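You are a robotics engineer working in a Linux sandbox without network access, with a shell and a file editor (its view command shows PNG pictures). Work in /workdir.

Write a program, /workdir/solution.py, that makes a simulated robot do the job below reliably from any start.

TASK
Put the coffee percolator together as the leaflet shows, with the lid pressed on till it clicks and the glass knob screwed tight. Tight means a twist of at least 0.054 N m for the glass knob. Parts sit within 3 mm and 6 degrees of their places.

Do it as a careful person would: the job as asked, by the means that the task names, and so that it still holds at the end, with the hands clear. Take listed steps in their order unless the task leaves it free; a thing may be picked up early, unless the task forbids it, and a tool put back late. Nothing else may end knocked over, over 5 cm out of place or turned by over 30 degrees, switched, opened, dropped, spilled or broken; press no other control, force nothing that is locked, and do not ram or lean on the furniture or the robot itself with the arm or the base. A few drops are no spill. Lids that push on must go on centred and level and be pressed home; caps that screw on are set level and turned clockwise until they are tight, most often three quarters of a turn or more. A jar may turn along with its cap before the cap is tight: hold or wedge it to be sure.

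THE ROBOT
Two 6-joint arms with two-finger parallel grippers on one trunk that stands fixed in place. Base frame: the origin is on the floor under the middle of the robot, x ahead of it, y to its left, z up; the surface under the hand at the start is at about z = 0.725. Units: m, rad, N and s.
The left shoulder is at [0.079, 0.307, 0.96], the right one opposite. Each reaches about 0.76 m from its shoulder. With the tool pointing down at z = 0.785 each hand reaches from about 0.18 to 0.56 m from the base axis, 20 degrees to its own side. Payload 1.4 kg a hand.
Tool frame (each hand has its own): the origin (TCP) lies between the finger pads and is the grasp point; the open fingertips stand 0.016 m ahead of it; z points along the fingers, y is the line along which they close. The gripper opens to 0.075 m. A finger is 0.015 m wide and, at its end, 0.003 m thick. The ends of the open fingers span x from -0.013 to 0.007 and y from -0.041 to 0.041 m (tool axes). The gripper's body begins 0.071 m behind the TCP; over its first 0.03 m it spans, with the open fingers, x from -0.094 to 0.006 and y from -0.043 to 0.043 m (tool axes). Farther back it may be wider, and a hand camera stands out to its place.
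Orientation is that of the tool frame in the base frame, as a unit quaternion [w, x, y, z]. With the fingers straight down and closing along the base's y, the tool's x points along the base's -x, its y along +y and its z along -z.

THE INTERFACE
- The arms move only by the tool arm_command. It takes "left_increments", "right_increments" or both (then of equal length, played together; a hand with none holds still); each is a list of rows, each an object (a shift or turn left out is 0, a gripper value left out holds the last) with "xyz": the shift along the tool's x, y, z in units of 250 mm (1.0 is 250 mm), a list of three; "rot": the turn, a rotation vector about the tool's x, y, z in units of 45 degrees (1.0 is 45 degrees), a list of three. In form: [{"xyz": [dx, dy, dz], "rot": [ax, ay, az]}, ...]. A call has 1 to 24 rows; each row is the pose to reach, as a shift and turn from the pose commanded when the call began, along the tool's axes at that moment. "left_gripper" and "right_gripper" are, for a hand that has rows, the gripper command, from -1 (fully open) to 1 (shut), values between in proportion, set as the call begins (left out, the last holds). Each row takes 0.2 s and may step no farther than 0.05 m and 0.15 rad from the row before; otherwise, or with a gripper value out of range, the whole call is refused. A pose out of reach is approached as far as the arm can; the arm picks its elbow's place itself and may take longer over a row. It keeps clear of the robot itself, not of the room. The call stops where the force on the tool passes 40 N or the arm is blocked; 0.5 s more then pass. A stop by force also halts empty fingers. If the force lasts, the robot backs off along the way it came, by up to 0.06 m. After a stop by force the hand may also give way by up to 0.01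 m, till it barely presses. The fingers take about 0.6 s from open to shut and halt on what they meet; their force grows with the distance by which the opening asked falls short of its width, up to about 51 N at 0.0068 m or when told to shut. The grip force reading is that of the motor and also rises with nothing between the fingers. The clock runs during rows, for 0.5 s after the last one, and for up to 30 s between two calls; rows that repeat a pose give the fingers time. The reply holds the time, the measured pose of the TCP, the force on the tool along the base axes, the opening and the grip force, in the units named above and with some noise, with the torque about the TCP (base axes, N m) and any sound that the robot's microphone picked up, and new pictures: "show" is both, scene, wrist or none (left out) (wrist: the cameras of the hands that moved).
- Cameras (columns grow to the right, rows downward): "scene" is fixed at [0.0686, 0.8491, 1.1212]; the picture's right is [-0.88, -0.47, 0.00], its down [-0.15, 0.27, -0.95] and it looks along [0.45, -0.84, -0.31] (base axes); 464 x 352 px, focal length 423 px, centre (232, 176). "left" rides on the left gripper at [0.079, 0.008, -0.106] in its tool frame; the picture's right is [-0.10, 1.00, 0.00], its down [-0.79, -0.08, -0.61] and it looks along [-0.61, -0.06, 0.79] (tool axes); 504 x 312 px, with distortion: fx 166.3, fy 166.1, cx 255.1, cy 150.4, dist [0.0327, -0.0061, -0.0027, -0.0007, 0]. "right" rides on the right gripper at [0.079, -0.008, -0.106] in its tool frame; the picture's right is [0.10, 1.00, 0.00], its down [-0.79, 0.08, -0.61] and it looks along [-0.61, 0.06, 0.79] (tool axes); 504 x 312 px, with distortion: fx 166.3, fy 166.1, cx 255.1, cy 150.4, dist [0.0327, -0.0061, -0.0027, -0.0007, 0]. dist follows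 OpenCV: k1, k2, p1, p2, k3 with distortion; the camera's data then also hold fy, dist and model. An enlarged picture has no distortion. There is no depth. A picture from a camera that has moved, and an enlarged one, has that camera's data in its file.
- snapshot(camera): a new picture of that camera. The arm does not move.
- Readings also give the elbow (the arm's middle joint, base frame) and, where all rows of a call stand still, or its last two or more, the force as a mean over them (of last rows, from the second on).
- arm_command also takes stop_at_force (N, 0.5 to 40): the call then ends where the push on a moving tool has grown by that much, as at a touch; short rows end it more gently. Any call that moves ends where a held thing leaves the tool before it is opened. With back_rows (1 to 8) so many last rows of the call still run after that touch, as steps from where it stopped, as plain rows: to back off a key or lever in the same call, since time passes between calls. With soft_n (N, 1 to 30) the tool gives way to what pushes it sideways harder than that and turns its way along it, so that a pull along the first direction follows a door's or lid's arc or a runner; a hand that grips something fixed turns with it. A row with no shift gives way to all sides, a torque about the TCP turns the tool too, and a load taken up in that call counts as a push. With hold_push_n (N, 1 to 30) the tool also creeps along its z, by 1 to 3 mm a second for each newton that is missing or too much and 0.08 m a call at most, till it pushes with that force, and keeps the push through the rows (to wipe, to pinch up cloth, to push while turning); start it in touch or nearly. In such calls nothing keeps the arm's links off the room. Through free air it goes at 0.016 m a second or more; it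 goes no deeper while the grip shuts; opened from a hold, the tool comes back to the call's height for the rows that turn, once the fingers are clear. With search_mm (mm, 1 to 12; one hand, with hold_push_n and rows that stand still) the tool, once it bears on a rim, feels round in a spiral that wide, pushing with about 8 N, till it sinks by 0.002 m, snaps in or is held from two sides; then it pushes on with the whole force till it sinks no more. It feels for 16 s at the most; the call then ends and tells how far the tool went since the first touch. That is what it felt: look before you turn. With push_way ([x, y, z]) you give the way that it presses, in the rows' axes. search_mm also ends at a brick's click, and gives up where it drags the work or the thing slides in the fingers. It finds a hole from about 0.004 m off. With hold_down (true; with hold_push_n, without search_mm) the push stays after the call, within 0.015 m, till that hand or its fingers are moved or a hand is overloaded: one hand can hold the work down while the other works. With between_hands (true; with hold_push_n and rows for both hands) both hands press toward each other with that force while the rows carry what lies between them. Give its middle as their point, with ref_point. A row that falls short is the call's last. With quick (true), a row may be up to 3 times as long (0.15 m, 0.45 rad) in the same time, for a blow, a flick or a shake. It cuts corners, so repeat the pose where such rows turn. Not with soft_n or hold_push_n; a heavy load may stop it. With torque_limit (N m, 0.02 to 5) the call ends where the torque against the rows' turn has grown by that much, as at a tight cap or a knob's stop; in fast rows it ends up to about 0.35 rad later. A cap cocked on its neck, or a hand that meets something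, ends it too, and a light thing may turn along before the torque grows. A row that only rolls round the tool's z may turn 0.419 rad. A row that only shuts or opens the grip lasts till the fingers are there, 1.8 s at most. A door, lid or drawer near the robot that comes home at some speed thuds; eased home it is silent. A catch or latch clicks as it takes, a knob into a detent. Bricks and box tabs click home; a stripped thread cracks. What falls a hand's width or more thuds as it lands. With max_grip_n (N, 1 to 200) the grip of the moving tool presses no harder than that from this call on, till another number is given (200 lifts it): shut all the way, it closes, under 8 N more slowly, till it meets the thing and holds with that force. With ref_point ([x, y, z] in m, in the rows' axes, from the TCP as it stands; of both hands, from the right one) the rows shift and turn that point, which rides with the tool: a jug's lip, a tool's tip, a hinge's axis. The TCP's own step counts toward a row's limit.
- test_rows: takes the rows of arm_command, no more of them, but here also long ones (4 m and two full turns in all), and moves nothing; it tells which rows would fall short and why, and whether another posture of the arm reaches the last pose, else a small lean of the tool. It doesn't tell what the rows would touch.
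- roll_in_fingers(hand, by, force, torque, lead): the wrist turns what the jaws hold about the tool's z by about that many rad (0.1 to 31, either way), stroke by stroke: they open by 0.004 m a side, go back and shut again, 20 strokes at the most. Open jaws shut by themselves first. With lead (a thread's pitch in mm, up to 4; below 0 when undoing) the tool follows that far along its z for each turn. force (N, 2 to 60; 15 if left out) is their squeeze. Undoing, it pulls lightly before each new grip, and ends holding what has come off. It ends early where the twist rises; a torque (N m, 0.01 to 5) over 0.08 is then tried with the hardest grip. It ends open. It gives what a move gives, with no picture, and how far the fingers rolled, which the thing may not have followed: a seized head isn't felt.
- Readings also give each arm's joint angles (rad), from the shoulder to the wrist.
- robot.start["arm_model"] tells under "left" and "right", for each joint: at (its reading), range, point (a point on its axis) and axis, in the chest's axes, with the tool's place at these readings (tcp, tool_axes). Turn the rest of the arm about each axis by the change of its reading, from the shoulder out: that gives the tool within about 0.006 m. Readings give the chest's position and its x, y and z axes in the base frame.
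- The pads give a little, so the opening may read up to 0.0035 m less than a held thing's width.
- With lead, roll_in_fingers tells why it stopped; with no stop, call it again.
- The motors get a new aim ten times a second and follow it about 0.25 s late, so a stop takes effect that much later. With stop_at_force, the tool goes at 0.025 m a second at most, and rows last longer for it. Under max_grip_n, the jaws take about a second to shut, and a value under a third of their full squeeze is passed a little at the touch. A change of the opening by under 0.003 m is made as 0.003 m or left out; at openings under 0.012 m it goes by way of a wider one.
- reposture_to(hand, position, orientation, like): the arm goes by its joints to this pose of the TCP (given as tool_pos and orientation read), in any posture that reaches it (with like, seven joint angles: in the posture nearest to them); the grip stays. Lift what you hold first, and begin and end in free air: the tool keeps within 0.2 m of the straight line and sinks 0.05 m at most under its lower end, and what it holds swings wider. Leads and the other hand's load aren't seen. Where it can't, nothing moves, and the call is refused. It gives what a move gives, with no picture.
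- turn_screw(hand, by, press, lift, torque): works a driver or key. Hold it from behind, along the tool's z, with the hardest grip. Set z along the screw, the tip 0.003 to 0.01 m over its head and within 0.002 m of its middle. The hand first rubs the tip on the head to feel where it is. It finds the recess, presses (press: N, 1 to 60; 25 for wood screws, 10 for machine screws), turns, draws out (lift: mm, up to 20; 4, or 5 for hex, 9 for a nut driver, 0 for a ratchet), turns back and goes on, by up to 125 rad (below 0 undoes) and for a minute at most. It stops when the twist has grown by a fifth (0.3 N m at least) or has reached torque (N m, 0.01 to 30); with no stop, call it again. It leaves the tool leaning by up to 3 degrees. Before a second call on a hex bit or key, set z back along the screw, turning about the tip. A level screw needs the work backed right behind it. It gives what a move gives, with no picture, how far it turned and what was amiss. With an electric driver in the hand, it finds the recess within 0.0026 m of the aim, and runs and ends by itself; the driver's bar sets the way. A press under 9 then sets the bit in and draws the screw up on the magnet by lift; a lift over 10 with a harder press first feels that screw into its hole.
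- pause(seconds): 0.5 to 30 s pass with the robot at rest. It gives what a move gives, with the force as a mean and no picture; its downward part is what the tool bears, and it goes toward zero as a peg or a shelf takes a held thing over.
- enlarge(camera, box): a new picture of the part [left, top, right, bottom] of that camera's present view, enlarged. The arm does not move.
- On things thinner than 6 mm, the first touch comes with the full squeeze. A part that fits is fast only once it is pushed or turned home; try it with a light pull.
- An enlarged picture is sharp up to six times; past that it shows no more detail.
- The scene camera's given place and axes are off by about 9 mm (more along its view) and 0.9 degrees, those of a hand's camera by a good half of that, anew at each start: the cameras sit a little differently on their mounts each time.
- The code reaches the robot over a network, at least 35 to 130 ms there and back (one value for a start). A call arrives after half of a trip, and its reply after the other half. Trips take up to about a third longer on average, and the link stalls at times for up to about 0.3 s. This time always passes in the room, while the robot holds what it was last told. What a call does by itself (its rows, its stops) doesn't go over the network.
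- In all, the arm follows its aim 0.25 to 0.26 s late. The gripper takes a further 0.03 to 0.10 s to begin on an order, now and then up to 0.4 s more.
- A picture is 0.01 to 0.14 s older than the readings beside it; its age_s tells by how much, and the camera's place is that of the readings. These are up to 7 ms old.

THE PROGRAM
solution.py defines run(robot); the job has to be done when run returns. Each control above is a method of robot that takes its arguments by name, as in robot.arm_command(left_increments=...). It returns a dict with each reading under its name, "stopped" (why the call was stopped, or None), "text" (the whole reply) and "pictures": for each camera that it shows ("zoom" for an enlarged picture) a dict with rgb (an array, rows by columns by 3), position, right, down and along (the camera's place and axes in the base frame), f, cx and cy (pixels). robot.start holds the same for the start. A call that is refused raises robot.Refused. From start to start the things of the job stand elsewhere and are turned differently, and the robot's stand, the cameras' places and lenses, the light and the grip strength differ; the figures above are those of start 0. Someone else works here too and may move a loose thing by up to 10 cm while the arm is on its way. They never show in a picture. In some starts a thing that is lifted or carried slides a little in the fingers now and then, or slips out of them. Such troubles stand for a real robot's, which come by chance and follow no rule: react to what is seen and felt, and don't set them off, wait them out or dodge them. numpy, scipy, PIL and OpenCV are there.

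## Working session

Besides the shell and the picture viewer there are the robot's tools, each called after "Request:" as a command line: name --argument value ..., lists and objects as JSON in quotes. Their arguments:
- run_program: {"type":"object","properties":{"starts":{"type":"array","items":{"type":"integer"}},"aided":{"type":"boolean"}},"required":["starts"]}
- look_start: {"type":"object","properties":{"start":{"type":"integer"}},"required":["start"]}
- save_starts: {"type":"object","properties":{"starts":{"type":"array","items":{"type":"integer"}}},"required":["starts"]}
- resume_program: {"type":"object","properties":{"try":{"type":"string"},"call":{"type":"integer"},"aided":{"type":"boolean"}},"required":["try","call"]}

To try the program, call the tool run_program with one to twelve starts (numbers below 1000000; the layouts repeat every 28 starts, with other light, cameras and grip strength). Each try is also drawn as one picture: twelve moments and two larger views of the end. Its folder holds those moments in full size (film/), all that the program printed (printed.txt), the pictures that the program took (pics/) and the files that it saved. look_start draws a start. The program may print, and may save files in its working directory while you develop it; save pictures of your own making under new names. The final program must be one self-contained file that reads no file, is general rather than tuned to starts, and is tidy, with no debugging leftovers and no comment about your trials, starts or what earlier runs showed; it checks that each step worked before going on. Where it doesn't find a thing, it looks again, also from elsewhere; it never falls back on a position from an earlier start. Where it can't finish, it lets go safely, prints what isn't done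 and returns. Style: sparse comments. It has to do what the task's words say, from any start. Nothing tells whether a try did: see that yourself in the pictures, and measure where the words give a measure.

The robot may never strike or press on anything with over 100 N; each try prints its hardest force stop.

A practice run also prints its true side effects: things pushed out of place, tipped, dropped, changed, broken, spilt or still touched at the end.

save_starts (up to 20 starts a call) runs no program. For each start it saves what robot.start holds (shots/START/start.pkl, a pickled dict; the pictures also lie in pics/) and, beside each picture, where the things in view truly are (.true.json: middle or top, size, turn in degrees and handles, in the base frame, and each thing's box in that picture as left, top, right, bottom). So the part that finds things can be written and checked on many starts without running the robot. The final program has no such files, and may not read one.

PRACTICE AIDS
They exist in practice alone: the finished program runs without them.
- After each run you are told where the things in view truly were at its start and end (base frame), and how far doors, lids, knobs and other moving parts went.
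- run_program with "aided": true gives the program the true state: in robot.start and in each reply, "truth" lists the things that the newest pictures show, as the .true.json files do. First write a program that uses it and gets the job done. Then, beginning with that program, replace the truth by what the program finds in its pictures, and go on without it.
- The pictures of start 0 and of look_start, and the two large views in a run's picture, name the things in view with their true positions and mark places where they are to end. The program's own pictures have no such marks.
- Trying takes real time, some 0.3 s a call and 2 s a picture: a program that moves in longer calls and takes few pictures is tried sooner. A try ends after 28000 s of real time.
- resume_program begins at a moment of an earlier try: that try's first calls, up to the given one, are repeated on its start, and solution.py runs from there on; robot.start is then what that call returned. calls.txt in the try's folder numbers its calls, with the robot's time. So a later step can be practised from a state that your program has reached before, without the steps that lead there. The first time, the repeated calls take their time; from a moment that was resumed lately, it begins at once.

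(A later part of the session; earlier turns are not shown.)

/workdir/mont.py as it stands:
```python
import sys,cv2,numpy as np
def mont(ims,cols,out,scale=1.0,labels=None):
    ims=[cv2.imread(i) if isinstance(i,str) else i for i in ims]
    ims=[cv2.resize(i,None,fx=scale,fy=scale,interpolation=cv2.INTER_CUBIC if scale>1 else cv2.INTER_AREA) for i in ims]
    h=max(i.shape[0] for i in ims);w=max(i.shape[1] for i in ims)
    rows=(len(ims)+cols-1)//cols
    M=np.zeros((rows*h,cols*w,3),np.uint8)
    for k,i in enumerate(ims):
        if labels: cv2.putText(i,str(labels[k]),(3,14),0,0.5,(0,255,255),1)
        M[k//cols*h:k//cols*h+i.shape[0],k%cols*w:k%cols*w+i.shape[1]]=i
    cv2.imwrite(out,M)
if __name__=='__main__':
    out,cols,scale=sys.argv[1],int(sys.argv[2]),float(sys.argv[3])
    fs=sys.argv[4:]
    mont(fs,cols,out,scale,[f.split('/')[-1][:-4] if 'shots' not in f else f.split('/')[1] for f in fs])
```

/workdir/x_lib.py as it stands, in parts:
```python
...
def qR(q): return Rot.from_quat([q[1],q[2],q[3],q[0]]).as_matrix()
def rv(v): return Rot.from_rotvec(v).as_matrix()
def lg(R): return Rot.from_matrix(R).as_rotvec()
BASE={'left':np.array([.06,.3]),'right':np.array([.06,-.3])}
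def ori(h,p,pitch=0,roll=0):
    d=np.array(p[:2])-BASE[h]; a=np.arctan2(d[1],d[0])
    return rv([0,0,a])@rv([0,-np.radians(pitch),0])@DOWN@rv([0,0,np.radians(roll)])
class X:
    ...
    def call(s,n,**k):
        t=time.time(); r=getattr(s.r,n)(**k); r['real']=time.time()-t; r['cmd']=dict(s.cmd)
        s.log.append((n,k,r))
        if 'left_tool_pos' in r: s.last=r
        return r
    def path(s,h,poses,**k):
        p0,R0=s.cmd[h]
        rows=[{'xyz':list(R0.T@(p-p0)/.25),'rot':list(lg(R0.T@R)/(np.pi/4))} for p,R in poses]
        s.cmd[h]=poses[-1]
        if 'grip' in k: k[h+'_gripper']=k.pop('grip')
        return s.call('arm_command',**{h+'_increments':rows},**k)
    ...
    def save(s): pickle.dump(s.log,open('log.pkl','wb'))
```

Request:
run_program --starts '[0]' --aided true

```text
start 0: the program ran to its end; ended at 43 s after 20 calls; force stops 0; side effects: none; picture: runs/003_start0/film.png
truly, at the start (base frame, m): percolator pot middle [0.386, 0.041, 0.792], turned -59.0 degrees; pump stem middle [0.524, 0.245, 0.804], turned -127.0 degrees; basket spring middle [0.374, -0.177, 0.741], turned 126.0 degrees; grounds basket middle [0.39, 0.214, 0.753], turned -170.0 degrees; filter disc middle [0.32, -0.242, 0.738], turned -110.0 degrees; spreader plate middle [0.443, 0.411, 0.742], turned 158.0 degrees; percolator lid middle [0.518, -0.178, 0.749], turned 102.0 degrees; glass knob middle [0.452, -0.366, 0.74], turned -108.0 degrees; blue prep board middle [0.438, 0.32, 0.729], turned -83.0 degrees; teal prep board middle [0.433, -0.205, 0.729], turned -92.0 degrees; yellow beaker middle [0.535, -0.45, 0.769], turned -90.0 degrees
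truly, at the end (base frame, m): percolator pot middle [0.386, 0.041, 0.792], turned -59.0 degrees; pump stem middle [0.524, 0.245, 0.804], turned -127.0 degrees; basket spring middle [0.374, -0.177, 0.741], turned 126.0 degrees; grounds basket middle [0.39, 0.214, 0.753], turned -170.0 degrees; filter disc middle [0.32, -0.242, 0.738], turned -110.0 degrees; spreader plate middle [0.443, 0.411, 0.742], turned 158.0 degrees; percolator lid middle [0.518, -0.178, 0.749], turned 102.0 degrees; glass knob middle [0.452, -0.366, 0.74], turned -108.0 degrees; blue prep board middle [0.438, 0.32, 0.729], turned -83.0 degrees; yellow beaker middle [0.535, -0.45, 0.769], turned -90.0 degrees; teal prep board middle [0.433, -0.205, 0.729], turned -92.0 degrees; yellow beaker lid middle [0.525, -0.555, 0.735], turned -90.0 degrees; green beaker middle [0.63, -0.405, 0.769], turned -90.0 degrees; green beaker lid middle [0.525, -0.65, 0.735], turned -90.0 degrees
.3   0.95] 0 0 [-0.4  0.2  2.9] [-0.11 -0.11  0.  ] [-3.0, -0.3, -0.8] [-0.02, 0.02, -0.03] [0.002, 0.237, 0.0, 1.665, 1.237, 1.573, 0.003] None 2.2 23.5
right [ 0.45 -0.3   0.95] 0 0 [-0.2  0.3  3.3] [-0.11 -0.34  0.  ] [-2.8, -0.4, 0.0] [0.0, -0.02, 0.01] [0.002, 0.654, 0.0, 1.058, 1.421, 1.573, 0.002] None 1.6 25.1
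right [ 0.45 -0.3   0.95] 20 0 [-1.2  0.5  0.1] [-0.11  0.55 -0.02] [1.4, -0.2, 1.0] [-0.02, 0.02, -0.03] [0.002, 0.302, 0.0, 1.59, 0.908, 1.573, 0.002] None 1.5 26.4
right [ 0.45 -0.15  0.95] 20 0 [0.8 0.1 0.2] [ 0.11 -0.11 -0.32] [-3.7, -1.0, -0.7] [0.02, -0.03, -0.03] [0.367, 0.41, 0.0, 1.445, 0.935, 1.571, 0.003] None 1.6 28.2
right [ 0.45 -0.15  0.95] -15 0 [ 6.   1.6 -1.8] [  6.16 -15.72  -0.07] [-4.1, -1.1, -2.1] [0.05, -0.19, 0.01] [0.365, 0.817, 0.0, 0.798, 1.494, 1.569, -0.002] None 1.3 29.5
right [ 0.55 -0.3   0.95] 35 0 [-4.8 -1.5  6. ] [  4.84 -13.71   0.32] [2.6, -0.4, 0.9] [0.0, 0.02, 0.01] [-0.038, 0.272, 0.0, 1.808, 0.213, 1.475, 0.028] None 2.0 31.9
right [ 0.4  -0.3   0.95] 0 60 [  2.8   1.5 -27.6] [  5.2  -13.75   0.25] [1.3, 0.5, 0.5] [-0.03, 0.02, 0.02] [-0.157, 0.185, 0.0, 1.876, 0.857, 1.445, 0.901] None 2.4 34.6
right [ 0.4  -0.3   0.95] 0 -60 [  2.    0.1 -27.2] [ 5.460e+00 -1.383e+01  1.000e-02] [1.2, -0.1, -0.7] [0.04, 0.04, -0.03] [0.068, 0.154, 0.0, 1.885, 0.855, 1.494, -0.97] None 3.3 39.0
right [ 0.35 -0.3   0.95] 0 0 [  3.9   1.3 -37.4] [  5.28 -13.67   0.23] [1.8, 0.4, 0.2] [-0.02, 0.02, 0.04] [-0.049, 0.066, 0.0, 2.016, 0.824, 1.466, -0.04] None 2.1 41.6
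right [ 0.3 -0.4  1. ] 0 0 [ -6.5  -1.1 -63.4] [  4.84 -13.85   0.07] [1.0, 0.0, 0.1] [-0.03, -0.03, -0.04] [-0.517, -0.047, 0.0, 2.039, 0.981, 1.379, -0.106] None 1.7 43.3
time_s: 43.3
left_tool_pos: [0.2955, 0.4031, 0.9366]
left_orientation: [0.11, -0.196, 0.972, -0.066]
left_ft_force: [-0.7, 0.1, -0.6]
left_moment: [0.01, -0.01, 0.03]
left_finger_gap: 0.0751
left_finger_force: 0.0
left_joint angles: [-0.52, -0.035, 0.0, 2.026, 0.983, 1.375, -0.106]
left_elbow: [0.069, 0.3049, 1.2241]
right_tool_pos: [0.2935, -0.4011, 0.9366]
right_orientation: [0.11, 0.194, 0.973, 0.065]
right_ft_force: [1.0, 0.0, 0.1]
right_moment: [-0.03, -0.03, -0.04]
right_finger_gap: 0.0751
right_finger_force: 0.0
right_joint angles: [-0.517, -0.047, 0.0, 2.039, 0.981, 1.379, -0.106]
right_elbow: [0.066, -0.304, 1.224]
right joints allow a turn about the tool's z of: [2.269, -2.094]
chest position: [0.0001, 0.0, 0.9601]
chest axes: [[1.0, 0.0, 0.0], [0.0, 1.0, 0.0], [0.0, 0.0, 1.0]]
```

```bash
cd /workdir; head -12 runs/003_start0/printed.txt; ls runs/003_start0; python3 - <<'E'
import pickle
L=pickle.load(open('runs/003_start0/log.pkl','rb'))
for i in (1,5): print(L[i][2]['text'],'\n',L[i][2].keys())
E
python3 mont.py v/a.png 3 1 runs/003_start0/pics/00[1-6]_left.png runs/003_start0/pics/01[1-6]_right.png
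```

```text
/workdir/runs/003_start0
left [0.35 0.3  0.95] 0 0 [-0.3 -1.3 -1.1] [-0.11  0.11 -0.34] [-1.4, -0.4, -1.6] [-0.02, 0.01, 0.0] [0.003, 0.241, 0.0, 1.677, 1.223, 1.569, -0.002] None 1.9 1.8
left [0.45 0.3  0.95] 0 0 [-1.  -0.7  2.4] [-0.11 -0.11 -0.11] [-3.7, 0.2, -0.6] [0.01, -0.03, 0.0] [0.002, 0.658, 0.0, 1.058, 1.422, 1.569, 0.0] None 1.6 3.3
left [0.45 0.3  0.95] 20 0 [ 0.1 -1.   0.6] [-0.19 -0.04 -0.27] [2.6, 0.9, 1.2] [-0.03, 0.01, 0.0] [0.002, 0.298, 0.0, 1.597, 0.895, 1.567, -0.002] None 1.8 4.7
left [0.45 0.15 0.95] 20 0 [ 1.4 -1.1  1.3] [-0.22  0.12 -0.19] [3.4, -1.6, 1.6] [0.01, 0.07, -0.02] [0.367, 0.415, 0.0, 1.433, 0.944, 1.567, -0.002] None 2.0 6.4
left [0.45 0.15 0.95] -15 0 [-0.9  0.3 -1.1] [ -5.52 -13.97  -0.15] [-6.7, 2.1, -2.5] [0.01, -0.03, 0.01] [0.367, 0.824, 0.0, 0.787, 1.531, 1.569, -0.003] None 1.7 7.8
left [0.55 0.3  0.95] 35 0 [-4.1 -0.1  8.1] [ -5.38 -13.96  -0.13] [4.3, -0.9, 1.7] [-0.01, 0.07, -0.01] [-0.037, 0.271, 0.0, 1.803, 0.213, 1.471, 0.037] None 2.1 10.1
left [0.4  0.3  0.95] 0 60 [  3.8   1.1 -29.5] [ -5.74 -14.07   0.09] [1.1, 0.7, -0.6] [0.0, 0.01, -0.02] [0.061, 0.157, 0.0, 1.888, 0.843, 1.485, -0.974] None 2.3 12.9
left [0.4  0.3  0.95] 0 -60 [  0.8   0.  -27.9] [ -5.3  -13.8   -0.25] [2.7, -0.3, 0.8] [0.0, 0.01, -0.01] [-0.164, 0.18, 0.0, 1.883, 0.855, 1.442, 0.894] None 3.0 17.2
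left [0.35 0.3  0.95] 0 0 [  2.7  -1.6 -40.4] [ -5.51 -13.78   0.  ] [1.9, 0.5, -0.6] [-0.02, 0.03, 0.02] [-0.049, 0.063, 0.0, 2.032, 0.81, 1.464, -0.037] None 2.0 19.8
left [0.3 0.4 1. ] 0 0 [ -4.8   3.1 -63.6] [ -5.09 -13.79   0.18] [-2.2, -1.3, -1.6] [0.04, 0.04, 0.05] [-0.522, -0.035, 0.0, 2.028, 0.983, 1.375, -0.106] None 1.9 21.6
right [ 0.35 -0.3   0.95] 0 0 [-0.4  0.2  2.9] [-0.11 -0.11  0.  ] [-3.0, -0.3, -0.8] [-0.02, 0.02, -0.03] [0.002, 0.237, 0.0, 1.665, 1.237, 1.573, 0.003] None 2.2 23.5
calls.txt
film
film.png
log.pkl
pics
printed.txt
solution.py
time_s: 1.8
left_tool_pos: [0.3497, 0.2987, 0.9489]
left_orientation: [-0.001, 0.003, 1.0, -0.001]
left_ft_force: [-1.4, -0.4, -1.6]
left_moment: [-0.02, 0.01, 0.0]
left_finger_gap: 0.0751
left_finger_force: 0.0
left_joint angles: [0.003, 0.241, 0.0, 1.677, 1.223, 1.569, -0.002]
left_elbow: [0.143, 0.3, 1.216]
right_tool_pos: [0.2844, -0.1757, 1.0184]
right_orientation: [0.001, -0.001, 1.0, 0.003]
right_ft_force: [-1.3, -0.6, -0.4]
right_moment: [-0.01, 0.0, -0.04]
right_finger_gap: 0.0751
right_finger_force: 0.1
right_joint angles: [0.433, 0.096, 0.0, 1.571, 1.471, 1.567, 0.429]
right_elbow: [0.1011, -0.2809, 1.2231]
left joints allow a turn about the tool's z of: [2.094, -2.094]
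chest position: [0.0001, 0.0, 0.9601]
chest axes: [[1.0, 0.0, 0.0], [0.0, 1.0, 0.0], [0.0, 0.0, 1.0]] 
 dict_keys(['stopped', 'text', 'time_s', 'left_tool_pos', 'left_orientation', 'left_ft_force', 'left_moment', 'left_finger_gap', 'left_finger_force', 'left_joint angles', 'left_elbow', 'right_tool_pos', 'right_orientation', 'right_ft_force', 'right_moment', 'right_finger_gap', 'right_finger_force', 'right_joint angles', 'right_elbow', "left joints allow a turn about the tool's z of", 'chest position', 'chest axes', 'truth', 'pictures', 'real', 'cmd'])
time_s: 7.8
left_tool_pos: [0.4491, 0.1503, 0.9489]
left_orientation: [0.0, 0.184, 0.983, -0.001]
left_ft_force: [-6.7, 2.1, -2.5]
left_moment: [0.01, -0.03, 0.01]
left_finger_gap: 0.0751
left_finger_force: 0.0
left_joint angles: [0.367, 0.824, 0.0, 0.787, 1.531, 1.569, -0.003]
left_elbow: [0.2599, 0.2229, 1.139]
left hand out of reach, approached as far as the arm can: row 4 (row 4: joint 4 at its end (1 is at the shoulder); short by 0.002 m and 0.052 rad)
right_tool_pos: [0.2844, -0.1756, 1.0184]
right_orientation: [0.001, -0.001, 1.0, 0.003]
right_ft_force: [-0.2, 0.5, 0.1]
right_moment: [-0.01, -0.01, -0.01]
right_finger_gap: 0.0751
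right_finger_force: 0.1
right_joint angles: [0.433, 0.096, 0.0, 1.571, 1.471, 1.567, 0.429]
right_elbow: [0.1011, -0.2809, 1.2231]
left joints allow a turn about the tool's z of: [2.094, -2.094]
chest position: [0.0001, 0.0, 0.9601]
chest axes: [[1.0, 0.0, 0.0], [0.0, 1.0, 0.0], [0.0, 0.0, 1.0]] 
 dict_keys(['stopped', 'text', 'time_s', 'left_tool_pos', 'left_orientation', 'left_ft_force', 'left_moment', 'left_finger_gap', 'left_finger_force', 'left_joint angles', 'left_elbow', 'left hand out of reach, approached as far as the arm can', 'right_tool_pos', 'right_orientation', 'right_ft_force', 'right_moment', 'right_finger_gap', 'right_finger_force', 'right_joint angles', 'right_elbow', "left joints allow a turn about the tool's z of", 'chest position', 'chest axes', 'truth', 'pictures', 'real', 'cmd'])
```

View /workdir/v/a.png

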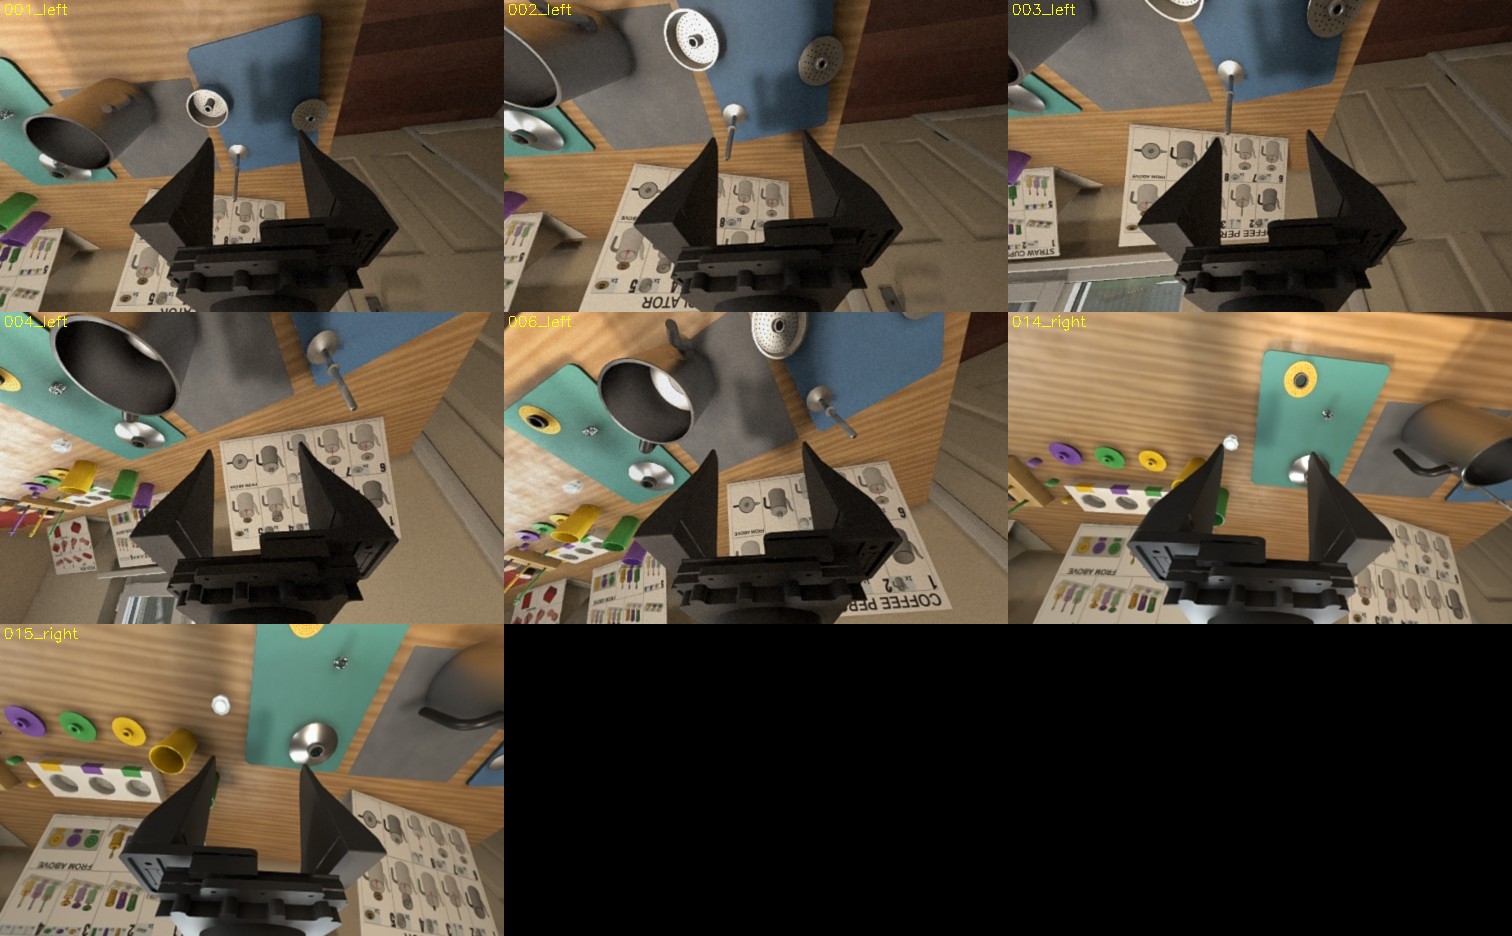

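```bash
cd /workdir; ls runs/003_start0/pics | tr '\n' ' '; cat >> x_lib.py <<'E'
L1,L2,L4,LZ,LX=.264,.2522,.074,.1662,.0443
LO=np.array([-2.583,-1.536,.26,-1.536,.035,-2.059]);HI=np.array([3.019,2.059,3.054,1.536,3.107,2.059])
def ik(h,p,R):
    w=p-LZ*R[:,2]-LX*R[:,0]-np.r_[BASE[h],.96]
    a=np.arctan2(w[1],w[0]); u=np.array([np.cos(a),np.sin(a),0]); n=np.array([-u[1],u[0],0]); z=R[:,2]
    t=np.arctan2(z@u,z[2])%(2*np.pi)
    side=np.arcsin(np.clip(z@n,-1,1))
    r=w@u-.02-L4*np.sin(t); hh=w[2]-L4*np.cos(t)
    c=(r*r+hh*hh-L1*L1-L2*L2)/(2*L1*L2)
    if abs(c)>1: return None
    e=np.arccos(c); q1=np.arctan2(r,hh)-np.arctan2(L2*np.sin(e),L1+L2*np.cos(e))
    q3=e+.2402; x0=np.cross(n,z); x0/=np.linalg.norm(x0)
    roll=np.arctan2(np.cross(x0,R[:,0])@z,x0@R[:,0])
    return np.array([a,q1,q3,t-q1-q3,np.pi/2+side,roll])
def ok(h,p,R,m=.03):
    q=ik(h,np.array(p,float),R)
    return q is not None and (q>LO+m).all() and (q<HI-m).all()
E
python3 - <<'E'
import sys; sys.path.insert(0,'/workdir')
from x_lib import *
L=pickle.load(open('runs/003_start0/log.pkl','rb'))
for i in (4,7,8,14,17):
    r=L[i][2];h='left' if i<11 else 'right'
    print(np.round(ik(h,np.array(r[h+'_tool_pos']),qR(r[h+'_orientation'])),3),r[h+'_joint angles'])
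print('feasible pitch range; rows z, cols r')
rs=np.arange(.15,.76,.05); print('     ',' '.join('%8.2f'%r for r in rs))
for z in (.74,.78,.83,.88,.92,.96,1.0,1.05,1.1):
    row=[]
    for r in rs:
        p=np.array([.06+r,.3,z]); f=[t for t in range(-90,121) if ok('left',p,ori('left',p,t),.05)]
        row.append('%4d,%3d'%(f[0],f[-1]) if f else '       -')
    print('%.2f '%z,' '.join(row))
E
```

```text
000_left.json 000_left.png 000_right.json 000_right.png 000_scene.json 000_scene.png 001_left.json 001_left.png 002_left.json 002_left.png 003_left.json 003_left.png 004_left.json 004_left.png 006_left.json 006_left.png 007_left.json 007_left.png 008_left.json 008_left.png 010_left.json 010_left.png 011_left.json 011_left.png 013_left.json 013_left.png 014_right.json 014_right.png 015_right.json 015_right.png 017_right.json 017_right.png 018_right.json 018_right.png 019_right.json 019_right.png 020_right.json 020_right.png 022_right.json 022_right.png 023_right.json 023_right.png 025_right.json 025_right.png 026_right.json 026_right.png [-0.367  0.418  1.429  0.946  1.565  0.002] [0.367, 0.415, 0.0, 1.433, 0.944, 1.567, -0.002]
[-0.063  0.158  1.889  0.843  1.487  0.972] [0.061, 0.157, 0.0, 1.888, 0.843, 1.485, -0.974]
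[ 0.164  0.18   1.884  0.855  1.441 -0.893] [-0.164, 0.18, 0.0, 1.883, 0.855, 1.442, 0.894]
[0.366 0.411 1.443 0.935 1.57  0.005] [0.367, 0.41, 0.0, 1.445, 0.935, 1.571, 0.003]
[-0.158  0.186  1.875  0.857  1.698  0.899] [-0.157, 0.185, 0.0, 1.876, 0.857, 1.445, 0.901]
feasible pitch range; rows z, cols r
          0.15     0.20     0.25     0.30     0.35     0.40     0.45     0.50     0.55     0.60     0.65     0.70     0.75
0.74   -72, 18  -61, 30  -50, 43  -40, 55  -30, 60  -20, 65  -10, 71    3, 77   14, 83   26, 90   39,100   54,110        -
0.78   -70, 22  -58, 33  -47, 44  -37, 59  -28, 65  -19, 69   -8, 74    3, 79   15, 85   27, 92   39,100   53,118   75, 98
0.83   -64, 34  -52, 41  -42, 49  -32, 60  -24, 71  -15, 75   -6, 79    5, 84   17, 89   29, 95   41,103   54,120   72,108
0.88   -52, 50  -42, 54  -33, 58  -25, 66  -18, 79  -10, 82   -1, 85    9, 89   20, 93   32, 99   43,106   56,118   73,116
0.92   -39, 54  -31, 66  -25, 67  -18, 72  -12, 85   -5, 87    3, 90   12, 93   24, 97   35,102   46,109   58,120   75,120
0.96   -22, 58  -19, 70  -15, 76  -10, 80   -5, 91    1, 93    8, 95   17, 98   28,101   38,106   49,112   61,120   77,120
1.00    -4, 64   -6, 75   -5, 86   -2, 88    2, 98    7, 99   14,101   22,103   32,106   42,110   53,116   65,120   81,120
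1.05    14, 72    9, 83    8, 98    9,100   12,108   16,107   21,107   29,109   39,112   49,116   59,120   70,120   87,120
1.10    29, 75   22, 92   20,110   20,112   21,116   25,114   30,114   37,115   46,118   55,120   65,120   77,120   94,120
```

```bash
cd /workdir; cat >> x_lib.py <<'E'
def go2(s,T,step=.03,hold=1,**k):
    n=1
    for h,(p,R) in T.items():
        p0,R0=s.cmd[h]; n=int(max(n,np.ceil(np.linalg.norm(p-p0)/step),np.ceil(np.linalg.norm(lg(R0.T@R))/.12)))
    P={h:[(s.cmd[h][0]+(p-s.cmd[h][0])*min(1,i/n),s.cmd[h][1]@rv(lg(s.cmd[h][1].T@R)*min(1,i/n))) for i in range(1,n+1+hold)] for h,(p,R) in T.items()}
    N=n+hold
    for a in range(0,N,22):
        kk={}
        for h in T:
            p0,R0=s.cmd[h]; ps=P[h][a:a+22]
            kk[h+'_increments']=[{'xyz':list(R0.T@(p-p0)/.25),'rot':list(lg(R0.T@R)/(np.pi/4))} for p,R in ps]
            s.cmd[h]=ps[-1]
        r=s.call('arm_command',**kk,**(k if a+22>=N else {}))
    return r
E
cat > solution.py <<'E'
import sys,os; sys.path.insert(0,'/workdir')
from x_lib import *
def run(robot):
    x=X(robot); rng=np.random.default_rng(1)
    n=0
    while n<30:
        r_=rng.uniform(.22,.52); a=rng.uniform(-.35,.1); z=rng.uniform(.92,1.0); pit=rng.uniform(-15,30); roll=rng.choice([0,0,rng.uniform(-90,90)])
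        T={}
        for h,sg in (('left',1),('right',-1)):
            p=np.array([.06+r_*np.cos(a),sg*(.3+r_*np.sin(a)),z]); T[h]=(p,ori(h,p,pit,roll*sg))
        if not all(ok(h,*T[h],.1) for h in T) or T['left'][0][1]<.16: continue
        r=go2(x,T,show='wrist'); n+=1
        if 'reach' in r['text'] or r['stopped']: print(r['text'])
    print(time.time())
    x.save()
E
```

```text
(no output)
```

Request:
run_program --starts '[0,2,5]' --aided true

```text
start 0: the program ran to its end; ended at 64 s after 30 calls; force stops 0; side effects: none; picture: runs/004_start0/film.png
truly, at the start (base frame, m): percolator pot middle [0.386, 0.041, 0.792], turned -59.0 degrees; pump stem middle [0.524, 0.245, 0.804], turned -127.0 degrees; basket spring middle [0.374, -0.177, 0.741], turned 126.0 degrees; grounds basket middle [0.39, 0.214, 0.753], turned -170.0 degrees; filter disc middle [0.32, -0.242, 0.738], turned -110.0 degrees; spreader plate middle [0.443, 0.411, 0.742], turned 158.0 degrees; percolator lid middle [0.518, -0.178, 0.749], turned 102.0 degrees; glass knob middle [0.452, -0.366, 0.74], turned -108.0 degrees; blue prep board middle [0.438, 0.32, 0.729], turned -83.0 degrees; teal prep board middle [0.433, -0.205, 0.729], turned -92.0 degrees; yellow beaker middle [0.535, -0.45, 0.769], turned -90.0 degrees
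truly, at the end (base frame, m): percolator pot middle [0.386, 0.041, 0.792], turned -59.0 degrees; pump stem middle [0.524, 0.245, 0.804], turned -127.0 degrees; basket spring middle [0.374, -0.177, 0.741], turned 126.0 degrees; grounds basket middle [0.39, 0.214, 0.753], turned -170.0 degrees; filter disc middle [0.32, -0.242, 0.738], turned -110.0 degrees; spreader plate middle [0.443, 0.411, 0.742], turned 158.0 degrees; percolator lid middle [0.518, -0.178, 0.749], turned 102.0 degrees; glass knob middle [0.452, -0.366, 0.74], turned -108.0 degrees; blue prep board middle [0.438, 0.32, 0.729], turned -83.0 degrees; teal prep board middle [0.433, -0.205, 0.729], turned -92.0 degrees; yellow beaker middle [0.535, -0.45, 0.769], turned -90.0 degrees; green beaker middle [0.63, -0.405, 0.769], turned -90.0 degrees; yellow beaker lid middle [0.525, -0.555, 0.735], turned -90.0 degrees; green beaker lid middle [0.525, -0.65, 0.735], turned -90.0 degrees
1798153624.6297097

start 2: the program ran to its end; ended at 66 s after 30 calls; force stops 0; side effects: none; picture: runs/004_start2/film.png
truly, at the start (base frame, m): percolator pot middle [0.541, 0.194, 0.792], turned -77.0 degrees; pump stem middle [0.507, 0.42, 0.804], turned 99.0 degrees; basket spring middle [0.294, 0.012, 0.733], turned 47.0 degrees; grounds basket middle [0.263, 0.347, 0.753], turned -177.0 degrees; filter disc middle [0.453, -0.15, 0.738], turned -55.0 degrees; spreader plate middle [0.346, 0.504, 0.742], turned 106.0 degrees; percolator lid middle [0.43, 0.002, 0.749], turned 88.0 degrees; glass knob middle [0.312, -0.134, 0.748], turned 151.0 degrees; teal prep board middle [0.444, -0.083, 0.729], turned -70.0 degrees; blue prep board middle [0.396, 0.431, 0.729], turned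 -87.0 degrees; yellow beaker middle [0.535, -0.35, 0.769], turned -90.0 degrees
truly, at the end (base frame, m): percolator pot middle [0.541, 0.194, 0.792], turned -77.0 degrees; pump stem middle [0.507, 0.42, 0.804], turned 99.0 degrees; basket spring middle [0.294, 0.012, 0.733], turned 47.0 degrees; grounds basket middle [0.263, 0.347, 0.753], turned -177.0 degrees; filter disc middle [0.453, -0.15, 0.738], turned -55.0 degrees; spreader plate middle [0.346, 0.504, 0.742], turned 106.0 degrees; percolator lid middle [0.43, 0.002, 0.749], turned 88.0 degrees; glass knob middle [0.312, -0.134, 0.748], turned 151.0 degrees; blue prep board middle [0.396, 0.431, 0.729], turned -87.0 degrees; yellow beaker middle [0.535, -0.35, 0.769], turned -90.0 degrees; yellow beaker lid middle [0.525, -0.455, 0.735], turned -90.0 degrees; teal prep board middle [0.444, -0.083, 0.729], turned -70.0 degrees; green beaker middle [0.63, -0.305, 0.769], turned -90.0 degrees; green beaker lid middle [0.525, -0.55, 0.735], turned -90.0 degrees; purple beaker lid middle [0.525, -0.645, 0.735], turned -90.0 degrees; purple beaker middle [0.725, -0.35, 0.769], turned -90.0 degrees
1798153627.2609322

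start 5: the program ran to its end; ended at 64 s after 30 calls; force stops 0; side effects: none; picture: runs/004_start5/film.png
truly, at the start (base frame, m): percolator pot middle [0.437, 0.166, 0.792], turned -78.0 degrees; pump stem middle [0.565, 0.361, 0.804], turned -49.0 degrees; basket spring middle [0.355, -0.017, 0.741], turned 16.0 degrees; grounds basket middle [0.42, 0.369, 0.753], turned -23.0 degrees; filter disc middle [0.457, -0.041, 0.738], turned -54.0 degrees; spreader plate middle [0.477, 0.485, 0.742], turned 143.0 degrees; percolator lid middle [0.602, -0.01, 0.749], turned 110.0 degrees; glass knob middle [0.568, -0.161, 0.748], turned -126.0 degrees; yellow beaker middle [0.585, -0.35, 0.769], turned -90.0 degrees; yellow beaker lid middle [0.575, -0.455, 0.735], turned -90.0 degrees; green beaker lid middle [0.575, -0.55, 0.735], turned -90.0 degrees; purple beaker lid middle [0.575, -0.645, 0.735], turned -90.0 degrees
truly, at the end (base frame, m): percolator pot middle [0.437, 0.166, 0.792], turned -78.0 degrees; pump stem middle [0.565, 0.361, 0.804], turned -49.0 degrees; basket spring middle [0.355, -0.017, 0.741], turned 16.0 degrees; grounds basket middle [0.42, 0.369, 0.753], turned -23.0 degrees; filter disc middle [0.457, -0.041, 0.738], turned -54.0 degrees; spreader plate middle [0.477, 0.485, 0.742], turned 143.0 degrees; percolator lid middle [0.602, -0.01, 0.749], turned 110.0 degrees; glass knob middle [0.568, -0.161, 0.748], turned -126.0 degrees; blue prep board middle [0.519, 0.438, 0.729], turned -91.0 degrees; yellow beaker middle [0.585, -0.35, 0.769], turned -90.0 degrees; teal prep board middle [0.487, -0.102, 0.729], turned -84.0 degrees; green beaker middle [0.68, -0.305, 0.769], turned -90.0 degrees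; green beaker lid middle [0.575, -0.55, 0.735], turned -90.0 degrees
1798153629.5229745
```

```bash
cd /workdir; ls runs
```

```text
002_start0
003_start0
004_start0
004_start2
004_start5
```

```bash
cd /workdir; cat > x_ba.py <<'E'
import sys; sys.path.insert(0,'/workdir')
from x_lib import *
import cv2
from scipy.optimize import least_squares
from scipy.sparse import lil_matrix
def camR(p):
    U,_,V=np.linalg.svd(np.stack([p['right'],p['down'],p['along']],1)); return U@V
def K(p): return np.array([[p['f'],0,p['cx']],[0,p.get('fy',p['f']),p['cy']],[0,0,1]])
def proj(p,P,R=None,C=None):
    R=camR(p) if R is None else R; C=p['position'] if C is None else C
    c=(P-C)@R; z=np.maximum(c[...,2],1e-3); x,y=c[...,0]/z,c[...,1]/z
    if 'dist' in p:
        k1,k2,p1,p2,k3=p['dist']; r=np.minimum(x*x+y*y,4); g=1+k1*r+k2*r*r
        x,y=x*g+2*p1*x*y+p2*(r+2*x*x),y*g+p1*(r+2*y*y)+2*p2*x*y
    return np.stack([p['f']*x+p['cx'],p.get('fy',p['f'])*y+p['cy']],-1)
RES=.001; X0,Y0=.1,-.8; H,W=800,1600
G=np.stack(list(np.meshgrid(X0+np.arange(H)*RES,Y0+np.arange(W)*RES,indexing='ij'))+[np.full((H,W),.727)],-1)
def feats(p,mask):
    uv=proj(p,G).astype(np.float32)
    im=cv2.remap(p['rgb'],uv[...,0],uv[...,1],cv2.INTER_CUBIC)
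    m=cv2.remap(mask,uv[...,0],uv[...,1],cv2.INTER_NEAREST); m[np.linalg.norm(G-p['position'],axis=-1)>.62]=0
    g=cv2.cvtColor(im,cv2.COLOR_RGB2GRAY)
    kp,d=cv2.SIFT_create(1500,contrastThreshold=.008,edgeThreshold=15).detectAndCompute(g,m)
    xy=np.array([k.pt for k in kp]); P=np.stack([X0+xy[:,1]*RES,Y0+xy[:,0]*RES,np.full(len(xy),.727)],1)
    c=(P-p['position'])@camR(p)
    return P,c/np.linalg.norm(c,axis=1)[:,None],d,im
if __name__=='__main__':
    run=sys.argv[1]
    L=pickle.load(open(run+'/log.pkl','rb'))
    V=[(h,r) for h in('left','right') for _,_,r in L]
    masks={}
    for h in('left','right'):
        S=np.stack([r['pictures'][h]['rgb'] for _,_,r in L]).astype(float).mean(-1)
        m=np.zeros((312,504),np.uint8); m[3:-3,3:-3]=255
        cv2.fillPoly(m,[np.array([[115,312],[115,215],[205,122],[232,122],[225,225],[290,215],[290,120],[320,120],[410,215],[410,312]])],0); masks[h]=m
    F=[feats(r['pictures'][h],masks[h]) for h,r in V]
    M=[]
    for i in range(len(V)):
        for j in range(i):
            ms=cv2.BFMatcher().knnMatch(F[i][2],F[j][2],k=2)
            ms=np.array([(a.queryIdx,a.trainIdx) for a,b in ms if a.distance<.8*b.distance and np.linalg.norm(F[i][0][a.queryIdx]-F[j][0][a.trainIdx])<.07])
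            if len(ms)<12: continue
            Hh,inl=cv2.findHomography(F[i][0][ms[:,0],:2],F[j][0][ms[:,1],:2],cv2.RANSAC,.002)
            if Hh is None or inl.sum()<12: continue
            ms=ms[inl[:,0]>0]; ms=ms[np.random.permutation(len(ms))[:40]]
            M+=[(i,j,*F[i][1][a],*F[j][1][b]) for a,b in ms]
    M=np.array(M); print(len(M)); pickle.dump(M,open(run+'/M.pkl','wb'))
    cv2.imwrite('v/a.png',np.vstack([F[3][3],F[40][3]])[::2,::2,::-1])
E
for s in 0 2; do python3 x_ba.py runs/004_start$s & done; wait;  python3 x_ba.py runs/004_start5
```

```text
16183
18630
18362
```

View /workdir/v/a.png

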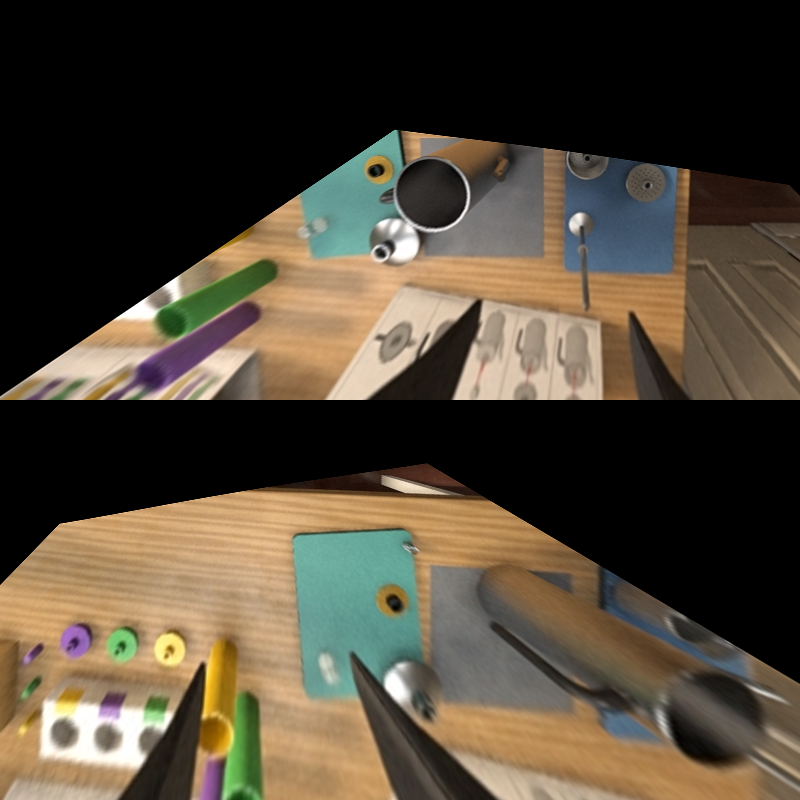

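```bash
cd /workdir; cat > x_ba2.py <<'E'
import sys; sys.path.insert(0,'/workdir')
from x_ba import *
np.set_printoptions(precision=1,suppress=True,linewidth=200)
run=sys.argv[1]
L=pickle.load(open(run+'/log.pkl','rb')); M=pickle.load(open(run+'/M.pkl','rb'))
V=[(h,r) for h in('left','right') for _,_,r in L]; n=len(V)
R0=np.array([camR(r['pictures'][h]) for h,r in V]); C0=np.array([r['pictures'][h]['position'] for h,r in V])
I,J=M[:,0].astype(int),M[:,1].astype(int); a,b=M[:,2:5],M[:,5:8]
def res(x):
    x=x.reshape(n,6); R=Rot.from_rotvec(x[:,:3]).as_matrix()@R0; C=C0+x[:,3:]
    da=np.einsum('nij,nj->ni',R[I],a); db=np.einsum('nij,nj->ni',R[J],b)
    ta=(.725-C[I,2])/da[:,2]; tb=(.725-C[J,2])/db[:,2]
    return ((C[I]+da*ta[:,None])-(C[J]+db*tb[:,None]))[:,:2]/(.001*(ta+tb)/.7)[:,None]
x=np.zeros(n*6); pri=np.tile([1/.05]*3+[1/.01]*3,n)*1.0
from scipy.sparse import coo_matrix
for it in range(25):
    r=res(x); s=max(.6,20*.7**it); w=1/(1+(r**2).sum(1)/s**2)
    A=np.zeros((len(M),2,12))
    for k in range(6):
        for side,idx in ((0,I),(1,J)):
            xx=x.reshape(n,6)
            def half(xx,idx,v):
                R=Rot.from_rotvec(xx[:,:3]).as_matrix()@R0; C=C0+xx[:,3:]; d=np.einsum('nij,nj->ni',R[idx],v); t=(.725-C[idx,2])/d[:,2]
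                return (C[idx]+d*t[:,None])[:,:2],t
            x2=xx.copy(); x2[:,k]+=1e-6; v=(a,b)[side]
            A[:,:,side*6+k]=(half(x2,idx,v)[0]-half(xx,idx,v)[0])/1e-6*(1-2*side)
    x3=x.reshape(n,6); tt=half(x3,I,a)[1]+half(x3,J,b)[1]; A/=(.001*tt/.7)[:,None,None]
    # scale gauge: differentiate the weight too
    for side,idx,v in ((0,I,a),(1,J,b)):
        for k in range(6):
            x2=x3.copy(); x2[:,k]+=1e-6
            A[:,:,side*6+k]-=r*((half(x2,idx,v)[1]-half(x3,idx,v)[1])/1e-6/tt)[:,None]
    cols=np.concatenate([I[:,None]*6+np.arange(6),J[:,None]*6+np.arange(6)],1)
    Js=coo_matrix(((A*np.sqrt(w)[:,None,None]).ravel(),(np.repeat(np.arange(2*len(M)),12),np.repeat(cols,2,0).ravel())),shape=(2*len(M),6*n)).tocsr()
    x-=np.linalg.solve((Js.T@Js).toarray()+np.diag(pri**2),Js.T@(r*np.sqrt(w)[:,None]).ravel()+pri**2*x)
r=res(x); print('median',np.median(np.linalg.norm(r,axis=1)))
x=x.reshape(n,6); pickle.dump(x,open(run+'/x.pkl','wb'))
if len(sys.argv)>2:
  for k,(h,r) in enumerate(V):
    if k%31>=int(sys.argv[2]): continue
    p=np.array(r[h+'_tool_pos']); Rt=qR(r[h+'_orientation']); dR=rv(x[k,:3]); dp=dR@(p-C0[k])+C0[k]+x[k,3:]-p
    q=ik(h,p,Rt); Z=rv([0,0,q[0]])
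    print(h[0],np.degrees(q).round(0),'rot(arm)',np.degrees(Z.T@x[k,:3]),'tcp(arm)',Z.T@dp*1000,((I==k)|(J==k)).sum())
E
python3 x_ba2.py runs/004_start0 18 & python3 x_ba2.py runs/004_start2 >/tmp/o2; wait; python3 x_ba2.py runs/004_start5 10
```

```text
median 0.8553395721124484
l [21.  6. 97. 78. 90. 20.] rot(arm) [2.6 1.  0.2] tcp(arm) [9.4 2.7 6.7] 191
l [  9.   6. 111.  35.  88. -30.] rot(arm) [1.2 0.2 1.4] tcp(arm) [-1.3 -0.7 -0.3] 215
l [-15.   8. 105.  48.  90.   0.] rot(arm) [ 0.8 -0.6  0.4] tcp(arm) [ 0.1  2.8 -0.9] 366
l [ 4. 14. 85. 63. 90.  6.] rot(arm) [ 0.6  0.2 -0.1] tcp(arm) [ 6.2  6.6 -1.4] 147
l [ 5. 18. 90. 81. 90. -0.] rot(arm) [ 1.1 -0.9 -0.5] tcp(arm) [ 2.2  4.9 -2.6] 339
l [ -3.  -8. 110.  67.  90.   0.] rot(arm) [ 0.9 -0.8  0.5] tcp(arm) [-0.6  5.1 -0.2] 434
l [-7. 39. 55. 67. 90. -0.] rot(arm) [ 1.2 -3.1  1.2] tcp(arm) [-15.1   0.5  -6.2] 177
l [  6.  21.  91.  47.  88. -50.] rot(arm) [ 0.5 -0.3  0.3] tcp(arm) [ 2.1 -2.5 -8.6] 110
l [  3. -19. 119.  55.  90.   1.] rot(arm) [ 0.1 -1.1  0.3] tcp(arm) [-3.5  9.5 -0.3] 255
l [ -3. -23. 124.  56.  90.   0.] rot(arm) [ 0.5 -1.3  0.8] tcp(arm) [-3.1  5.9 -1.4] 361
l [ -3. -14. 118.  48.  90.  -0.] rot(arm) [ 0.7 -0.7  0.9] tcp(arm) [-1.6  4.5  0.3] 406
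l [ 11. -10. 129.  40.  86. -52.] rot(arm) [ 0.5 -0.2  0.3] tcp(arm) [ 1.2  3.  -3.4] 228
l [ -9.   4. 112.  51.  90.  -0.] rot(arm) [ 0.8 -0.9  0.4] tcp(arm) [-0.6  3.8 -1.8] 553
l [-3. 24. 81. 51. 90.  0.] rot(arm) [ 1.5 -0.   1. ] tcp(arm) [-2.8 -3.4  1. ] 220
l [  1.  -7. 125.  33.  87. -40.] rot(arm) [ 0.4 -0.5  0.4] tcp(arm) [ 1.4  2.9 -5.1] 192
l [-23.  -4. 117.  47.  92.  31.] rot(arm) [ 0.9 -0.8  0.5] tcp(arm) [1.2 3.5 1. ] 391
l [-9. 18. 84. 72. 90.  0.] rot(arm) [ 1.1 -0.2 -0.2] tcp(arm) [ 3.6  3.4 -1.3] 367
l [-13.  13.  98.  70.  90.   0.] rot(arm) [ 1.  -0.8 -0. ] tcp(arm) [ 0.5  4.4 -1.7] 469
r [25.  6. 90. 84. 90. 25.] rot(arm) [-0.5  2.3 -0. ] tcp(arm) [-6.  -7.7 -3.4] 681
r [ -9.   7. 111.  34.  92.  30.] rot(arm) [ 0.2  2.3 -0.3] tcp(arm) [ -3.8   0.1 -12.4] 861
r [ 15.   7. 105.  48.  90.   0.] rot(arm) [-0.   2.3 -0.2] tcp(arm) [-4.8 -5.6 -7.7] 868
r [-4. 14. 84. 64. 90. -7.] rot(arm) [-0.1  2.3 -0.5] tcp(arm) [-4.6 -0.6 -7.9] 855
r [-5. 18. 90. 82. 90. -0.] rot(arm) [-0.3  1.8  0.1] tcp(arm) [-1.  -1.3 -2.4] 868
r [  4.  -8. 109.  68.  90.   0.] rot(arm) [-0.1  2.2 -0.3] tcp(arm) [-4.  -4.5 -6.5] 854
r [ 7. 39. 55. 66. 90.  0.] rot(arm) [-0.   2.  -0.4] tcp(arm) [ -6.1  -3.  -10.1] 177
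r [-6. 21. 92. 46. 92. 50.] rot(arm) [ 0.1  2.6 -0.2] tcp(arm) [ -5.7   1.4 -11.2] 225
r [ -2. -19. 120.  55.  90.  -0.] rot(arm) [ 0.1  2.2 -0.3] tcp(arm) [-3.  -3.2 -9.6] 823
r [  3. -22. 124.  56.  90.   0.] rot(arm) [ 0.1  2.2 -0.3] tcp(arm) [-2.9 -5.3 -9.5] 697
r [  4. -14. 118.  48.  90.   0.] rot(arm) [ 0.2  2.2 -0.3] tcp(arm) [ -3.7  -5.4 -10.2] 912
r [-10. -11. 129.  40.  93.  52.] rot(arm) [ 0.2  2.2 -0. ] tcp(arm) [ -2.2   0.7 -14.5] 601
r [  9.   4. 111.  51.  90.   0.] rot(arm) [-0.   2.2 -0.3] tcp(arm) [-3.8 -5.8 -6.4] 875
r [ 3. 25. 81. 50. 90. -1.] rot(arm) [ 0.2  2.3 -0.1] tcp(arm) [-4.5 -2.2 -9.6] 426
r [ -1.  -7. 125.  32.  93.  40.] rot(arm) [ 0.   2.3 -0.3] tcp(arm) [ -3.2  -0.6 -13.5] 639
r [ 23.  -3. 117.  47.  88. -30.] rot(arm) [-0.2  2.2 -0.4] tcp(arm) [-3.6 -8.5 -6.7] 830
r [ 9. 18. 85. 72. 90.  0.] rot(arm) [-0.3  2.2 -0.2] tcp(arm) [-4.5 -4.5 -4.6] 931
r [13. 13. 98. 70. 90.  0.] rot(arm) [-0.3  2.1 -0.2] tcp(arm) [-3.4 -6.9 -2.9] 866
median 1.1201865789800047
l [-23.   3.  92.  85.  90. -23.] rot(arm) [-0.3 -1.5  0.3] tcp(arm) [ 9.  -2.4 -0.9] 308
l [  9.   7. 111.  35.  88. -30.] rot(arm) [ 0.1 -2.   0.3] tcp(arm) [7.6 4.5 1. ] 407
l [-15.   8. 104.  49.  90.  -0.] rot(arm) [-0.6 -2.1 -0.1] tcp(arm) [ 6.1 -1.   1.5] 591
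l [ 5. 14. 84. 64. 90.  7.] rot(arm) [-0.3 -1.6  0.1] tcp(arm) [9.5 2.4 4.5] 421
l [ 5. 18. 90. 81. 90.  0.] rot(arm) [-0.4 -2.4  0.2] tcp(arm) [ 8.3  2.3 -2.9] 713
l [ -4.  -8. 109.  67.  90.   0.] rot(arm) [-0.4 -2.1 -0. ] tcp(arm) [ 6.3 -0.2  3.7] 767
l [-7. 39. 56. 66. 90. -0.] rot(arm) [-0.1 -4.5  0.1] tcp(arm) [-3.2  3.3 -8.7] 155
l [  6.  21.  91.  47.  88. -50.] rot(arm) [-0.1 -1.8 -0.3] tcp(arm) [ 3.8  5.  -1.1] 271
l [  2. -19. 119.  55.  90.  -0.] rot(arm) [-0.4 -2.1  0.1] tcp(arm) [5.9 1.4 6.2] 619
l [ -3. -22. 123.  56.  90.   0.] rot(arm) [-0.4 -2.4  0. ] tcp(arm) [5.2 0.2 4.3] 576
r [-27.   5.  98.  77.  90. -27.] rot(arm) [-0.2  1.5  2.2] tcp(arm) [-6.1  0.5 -1.5] 209
r [ -8.   7. 110.  35.  92.  30.] rot(arm) [-1.4  2.   1.8] tcp(arm) [-6.5  1.1 -5.8] 657
r [ 15.   8. 104.  49.  90.  -0.] rot(arm) [-1.7  1.6  2.1] tcp(arm) [-5.9 -3.  -3.8] 906
r [-4. 14. 85. 63. 90. -6.] rot(arm) [-1.6  1.7  1.6] tcp(arm) [-8.   0.2 -2.9] 712
r [-5. 18. 91. 81. 90. -0.] rot(arm) [-0.6  1.3  2.4] tcp(arm) [-3.3  0.9  1.3] 627
r [  4.  -8. 110.  67.  90.  -0.] rot(arm) [-1.3  1.5  2. ] tcp(arm) [-6.  -1.2 -2.8] 707
r [ 7. 39. 55. 67. 90.  0.] rot(arm) [-1.5  1.6  1.8] tcp(arm) [-7.3 -2.9 -4.4] 256
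r [-6. 21. 91. 47. 92. 50.] rot(arm) [-1.2  2.4  2. ] tcp(arm) [-6.   2.7 -4. ] 288
r [ -3. -19. 119.  56.  90.  -0.] rot(arm) [-1.6  1.6  1.7] tcp(arm) [-6.6 -1.6 -5.6] 714
r [  3. -22. 123.  56.  90.  -0.] rot(arm) [-1.8  1.5  1.7] tcp(arm) [-5.9 -0.7 -5.6] 611
```

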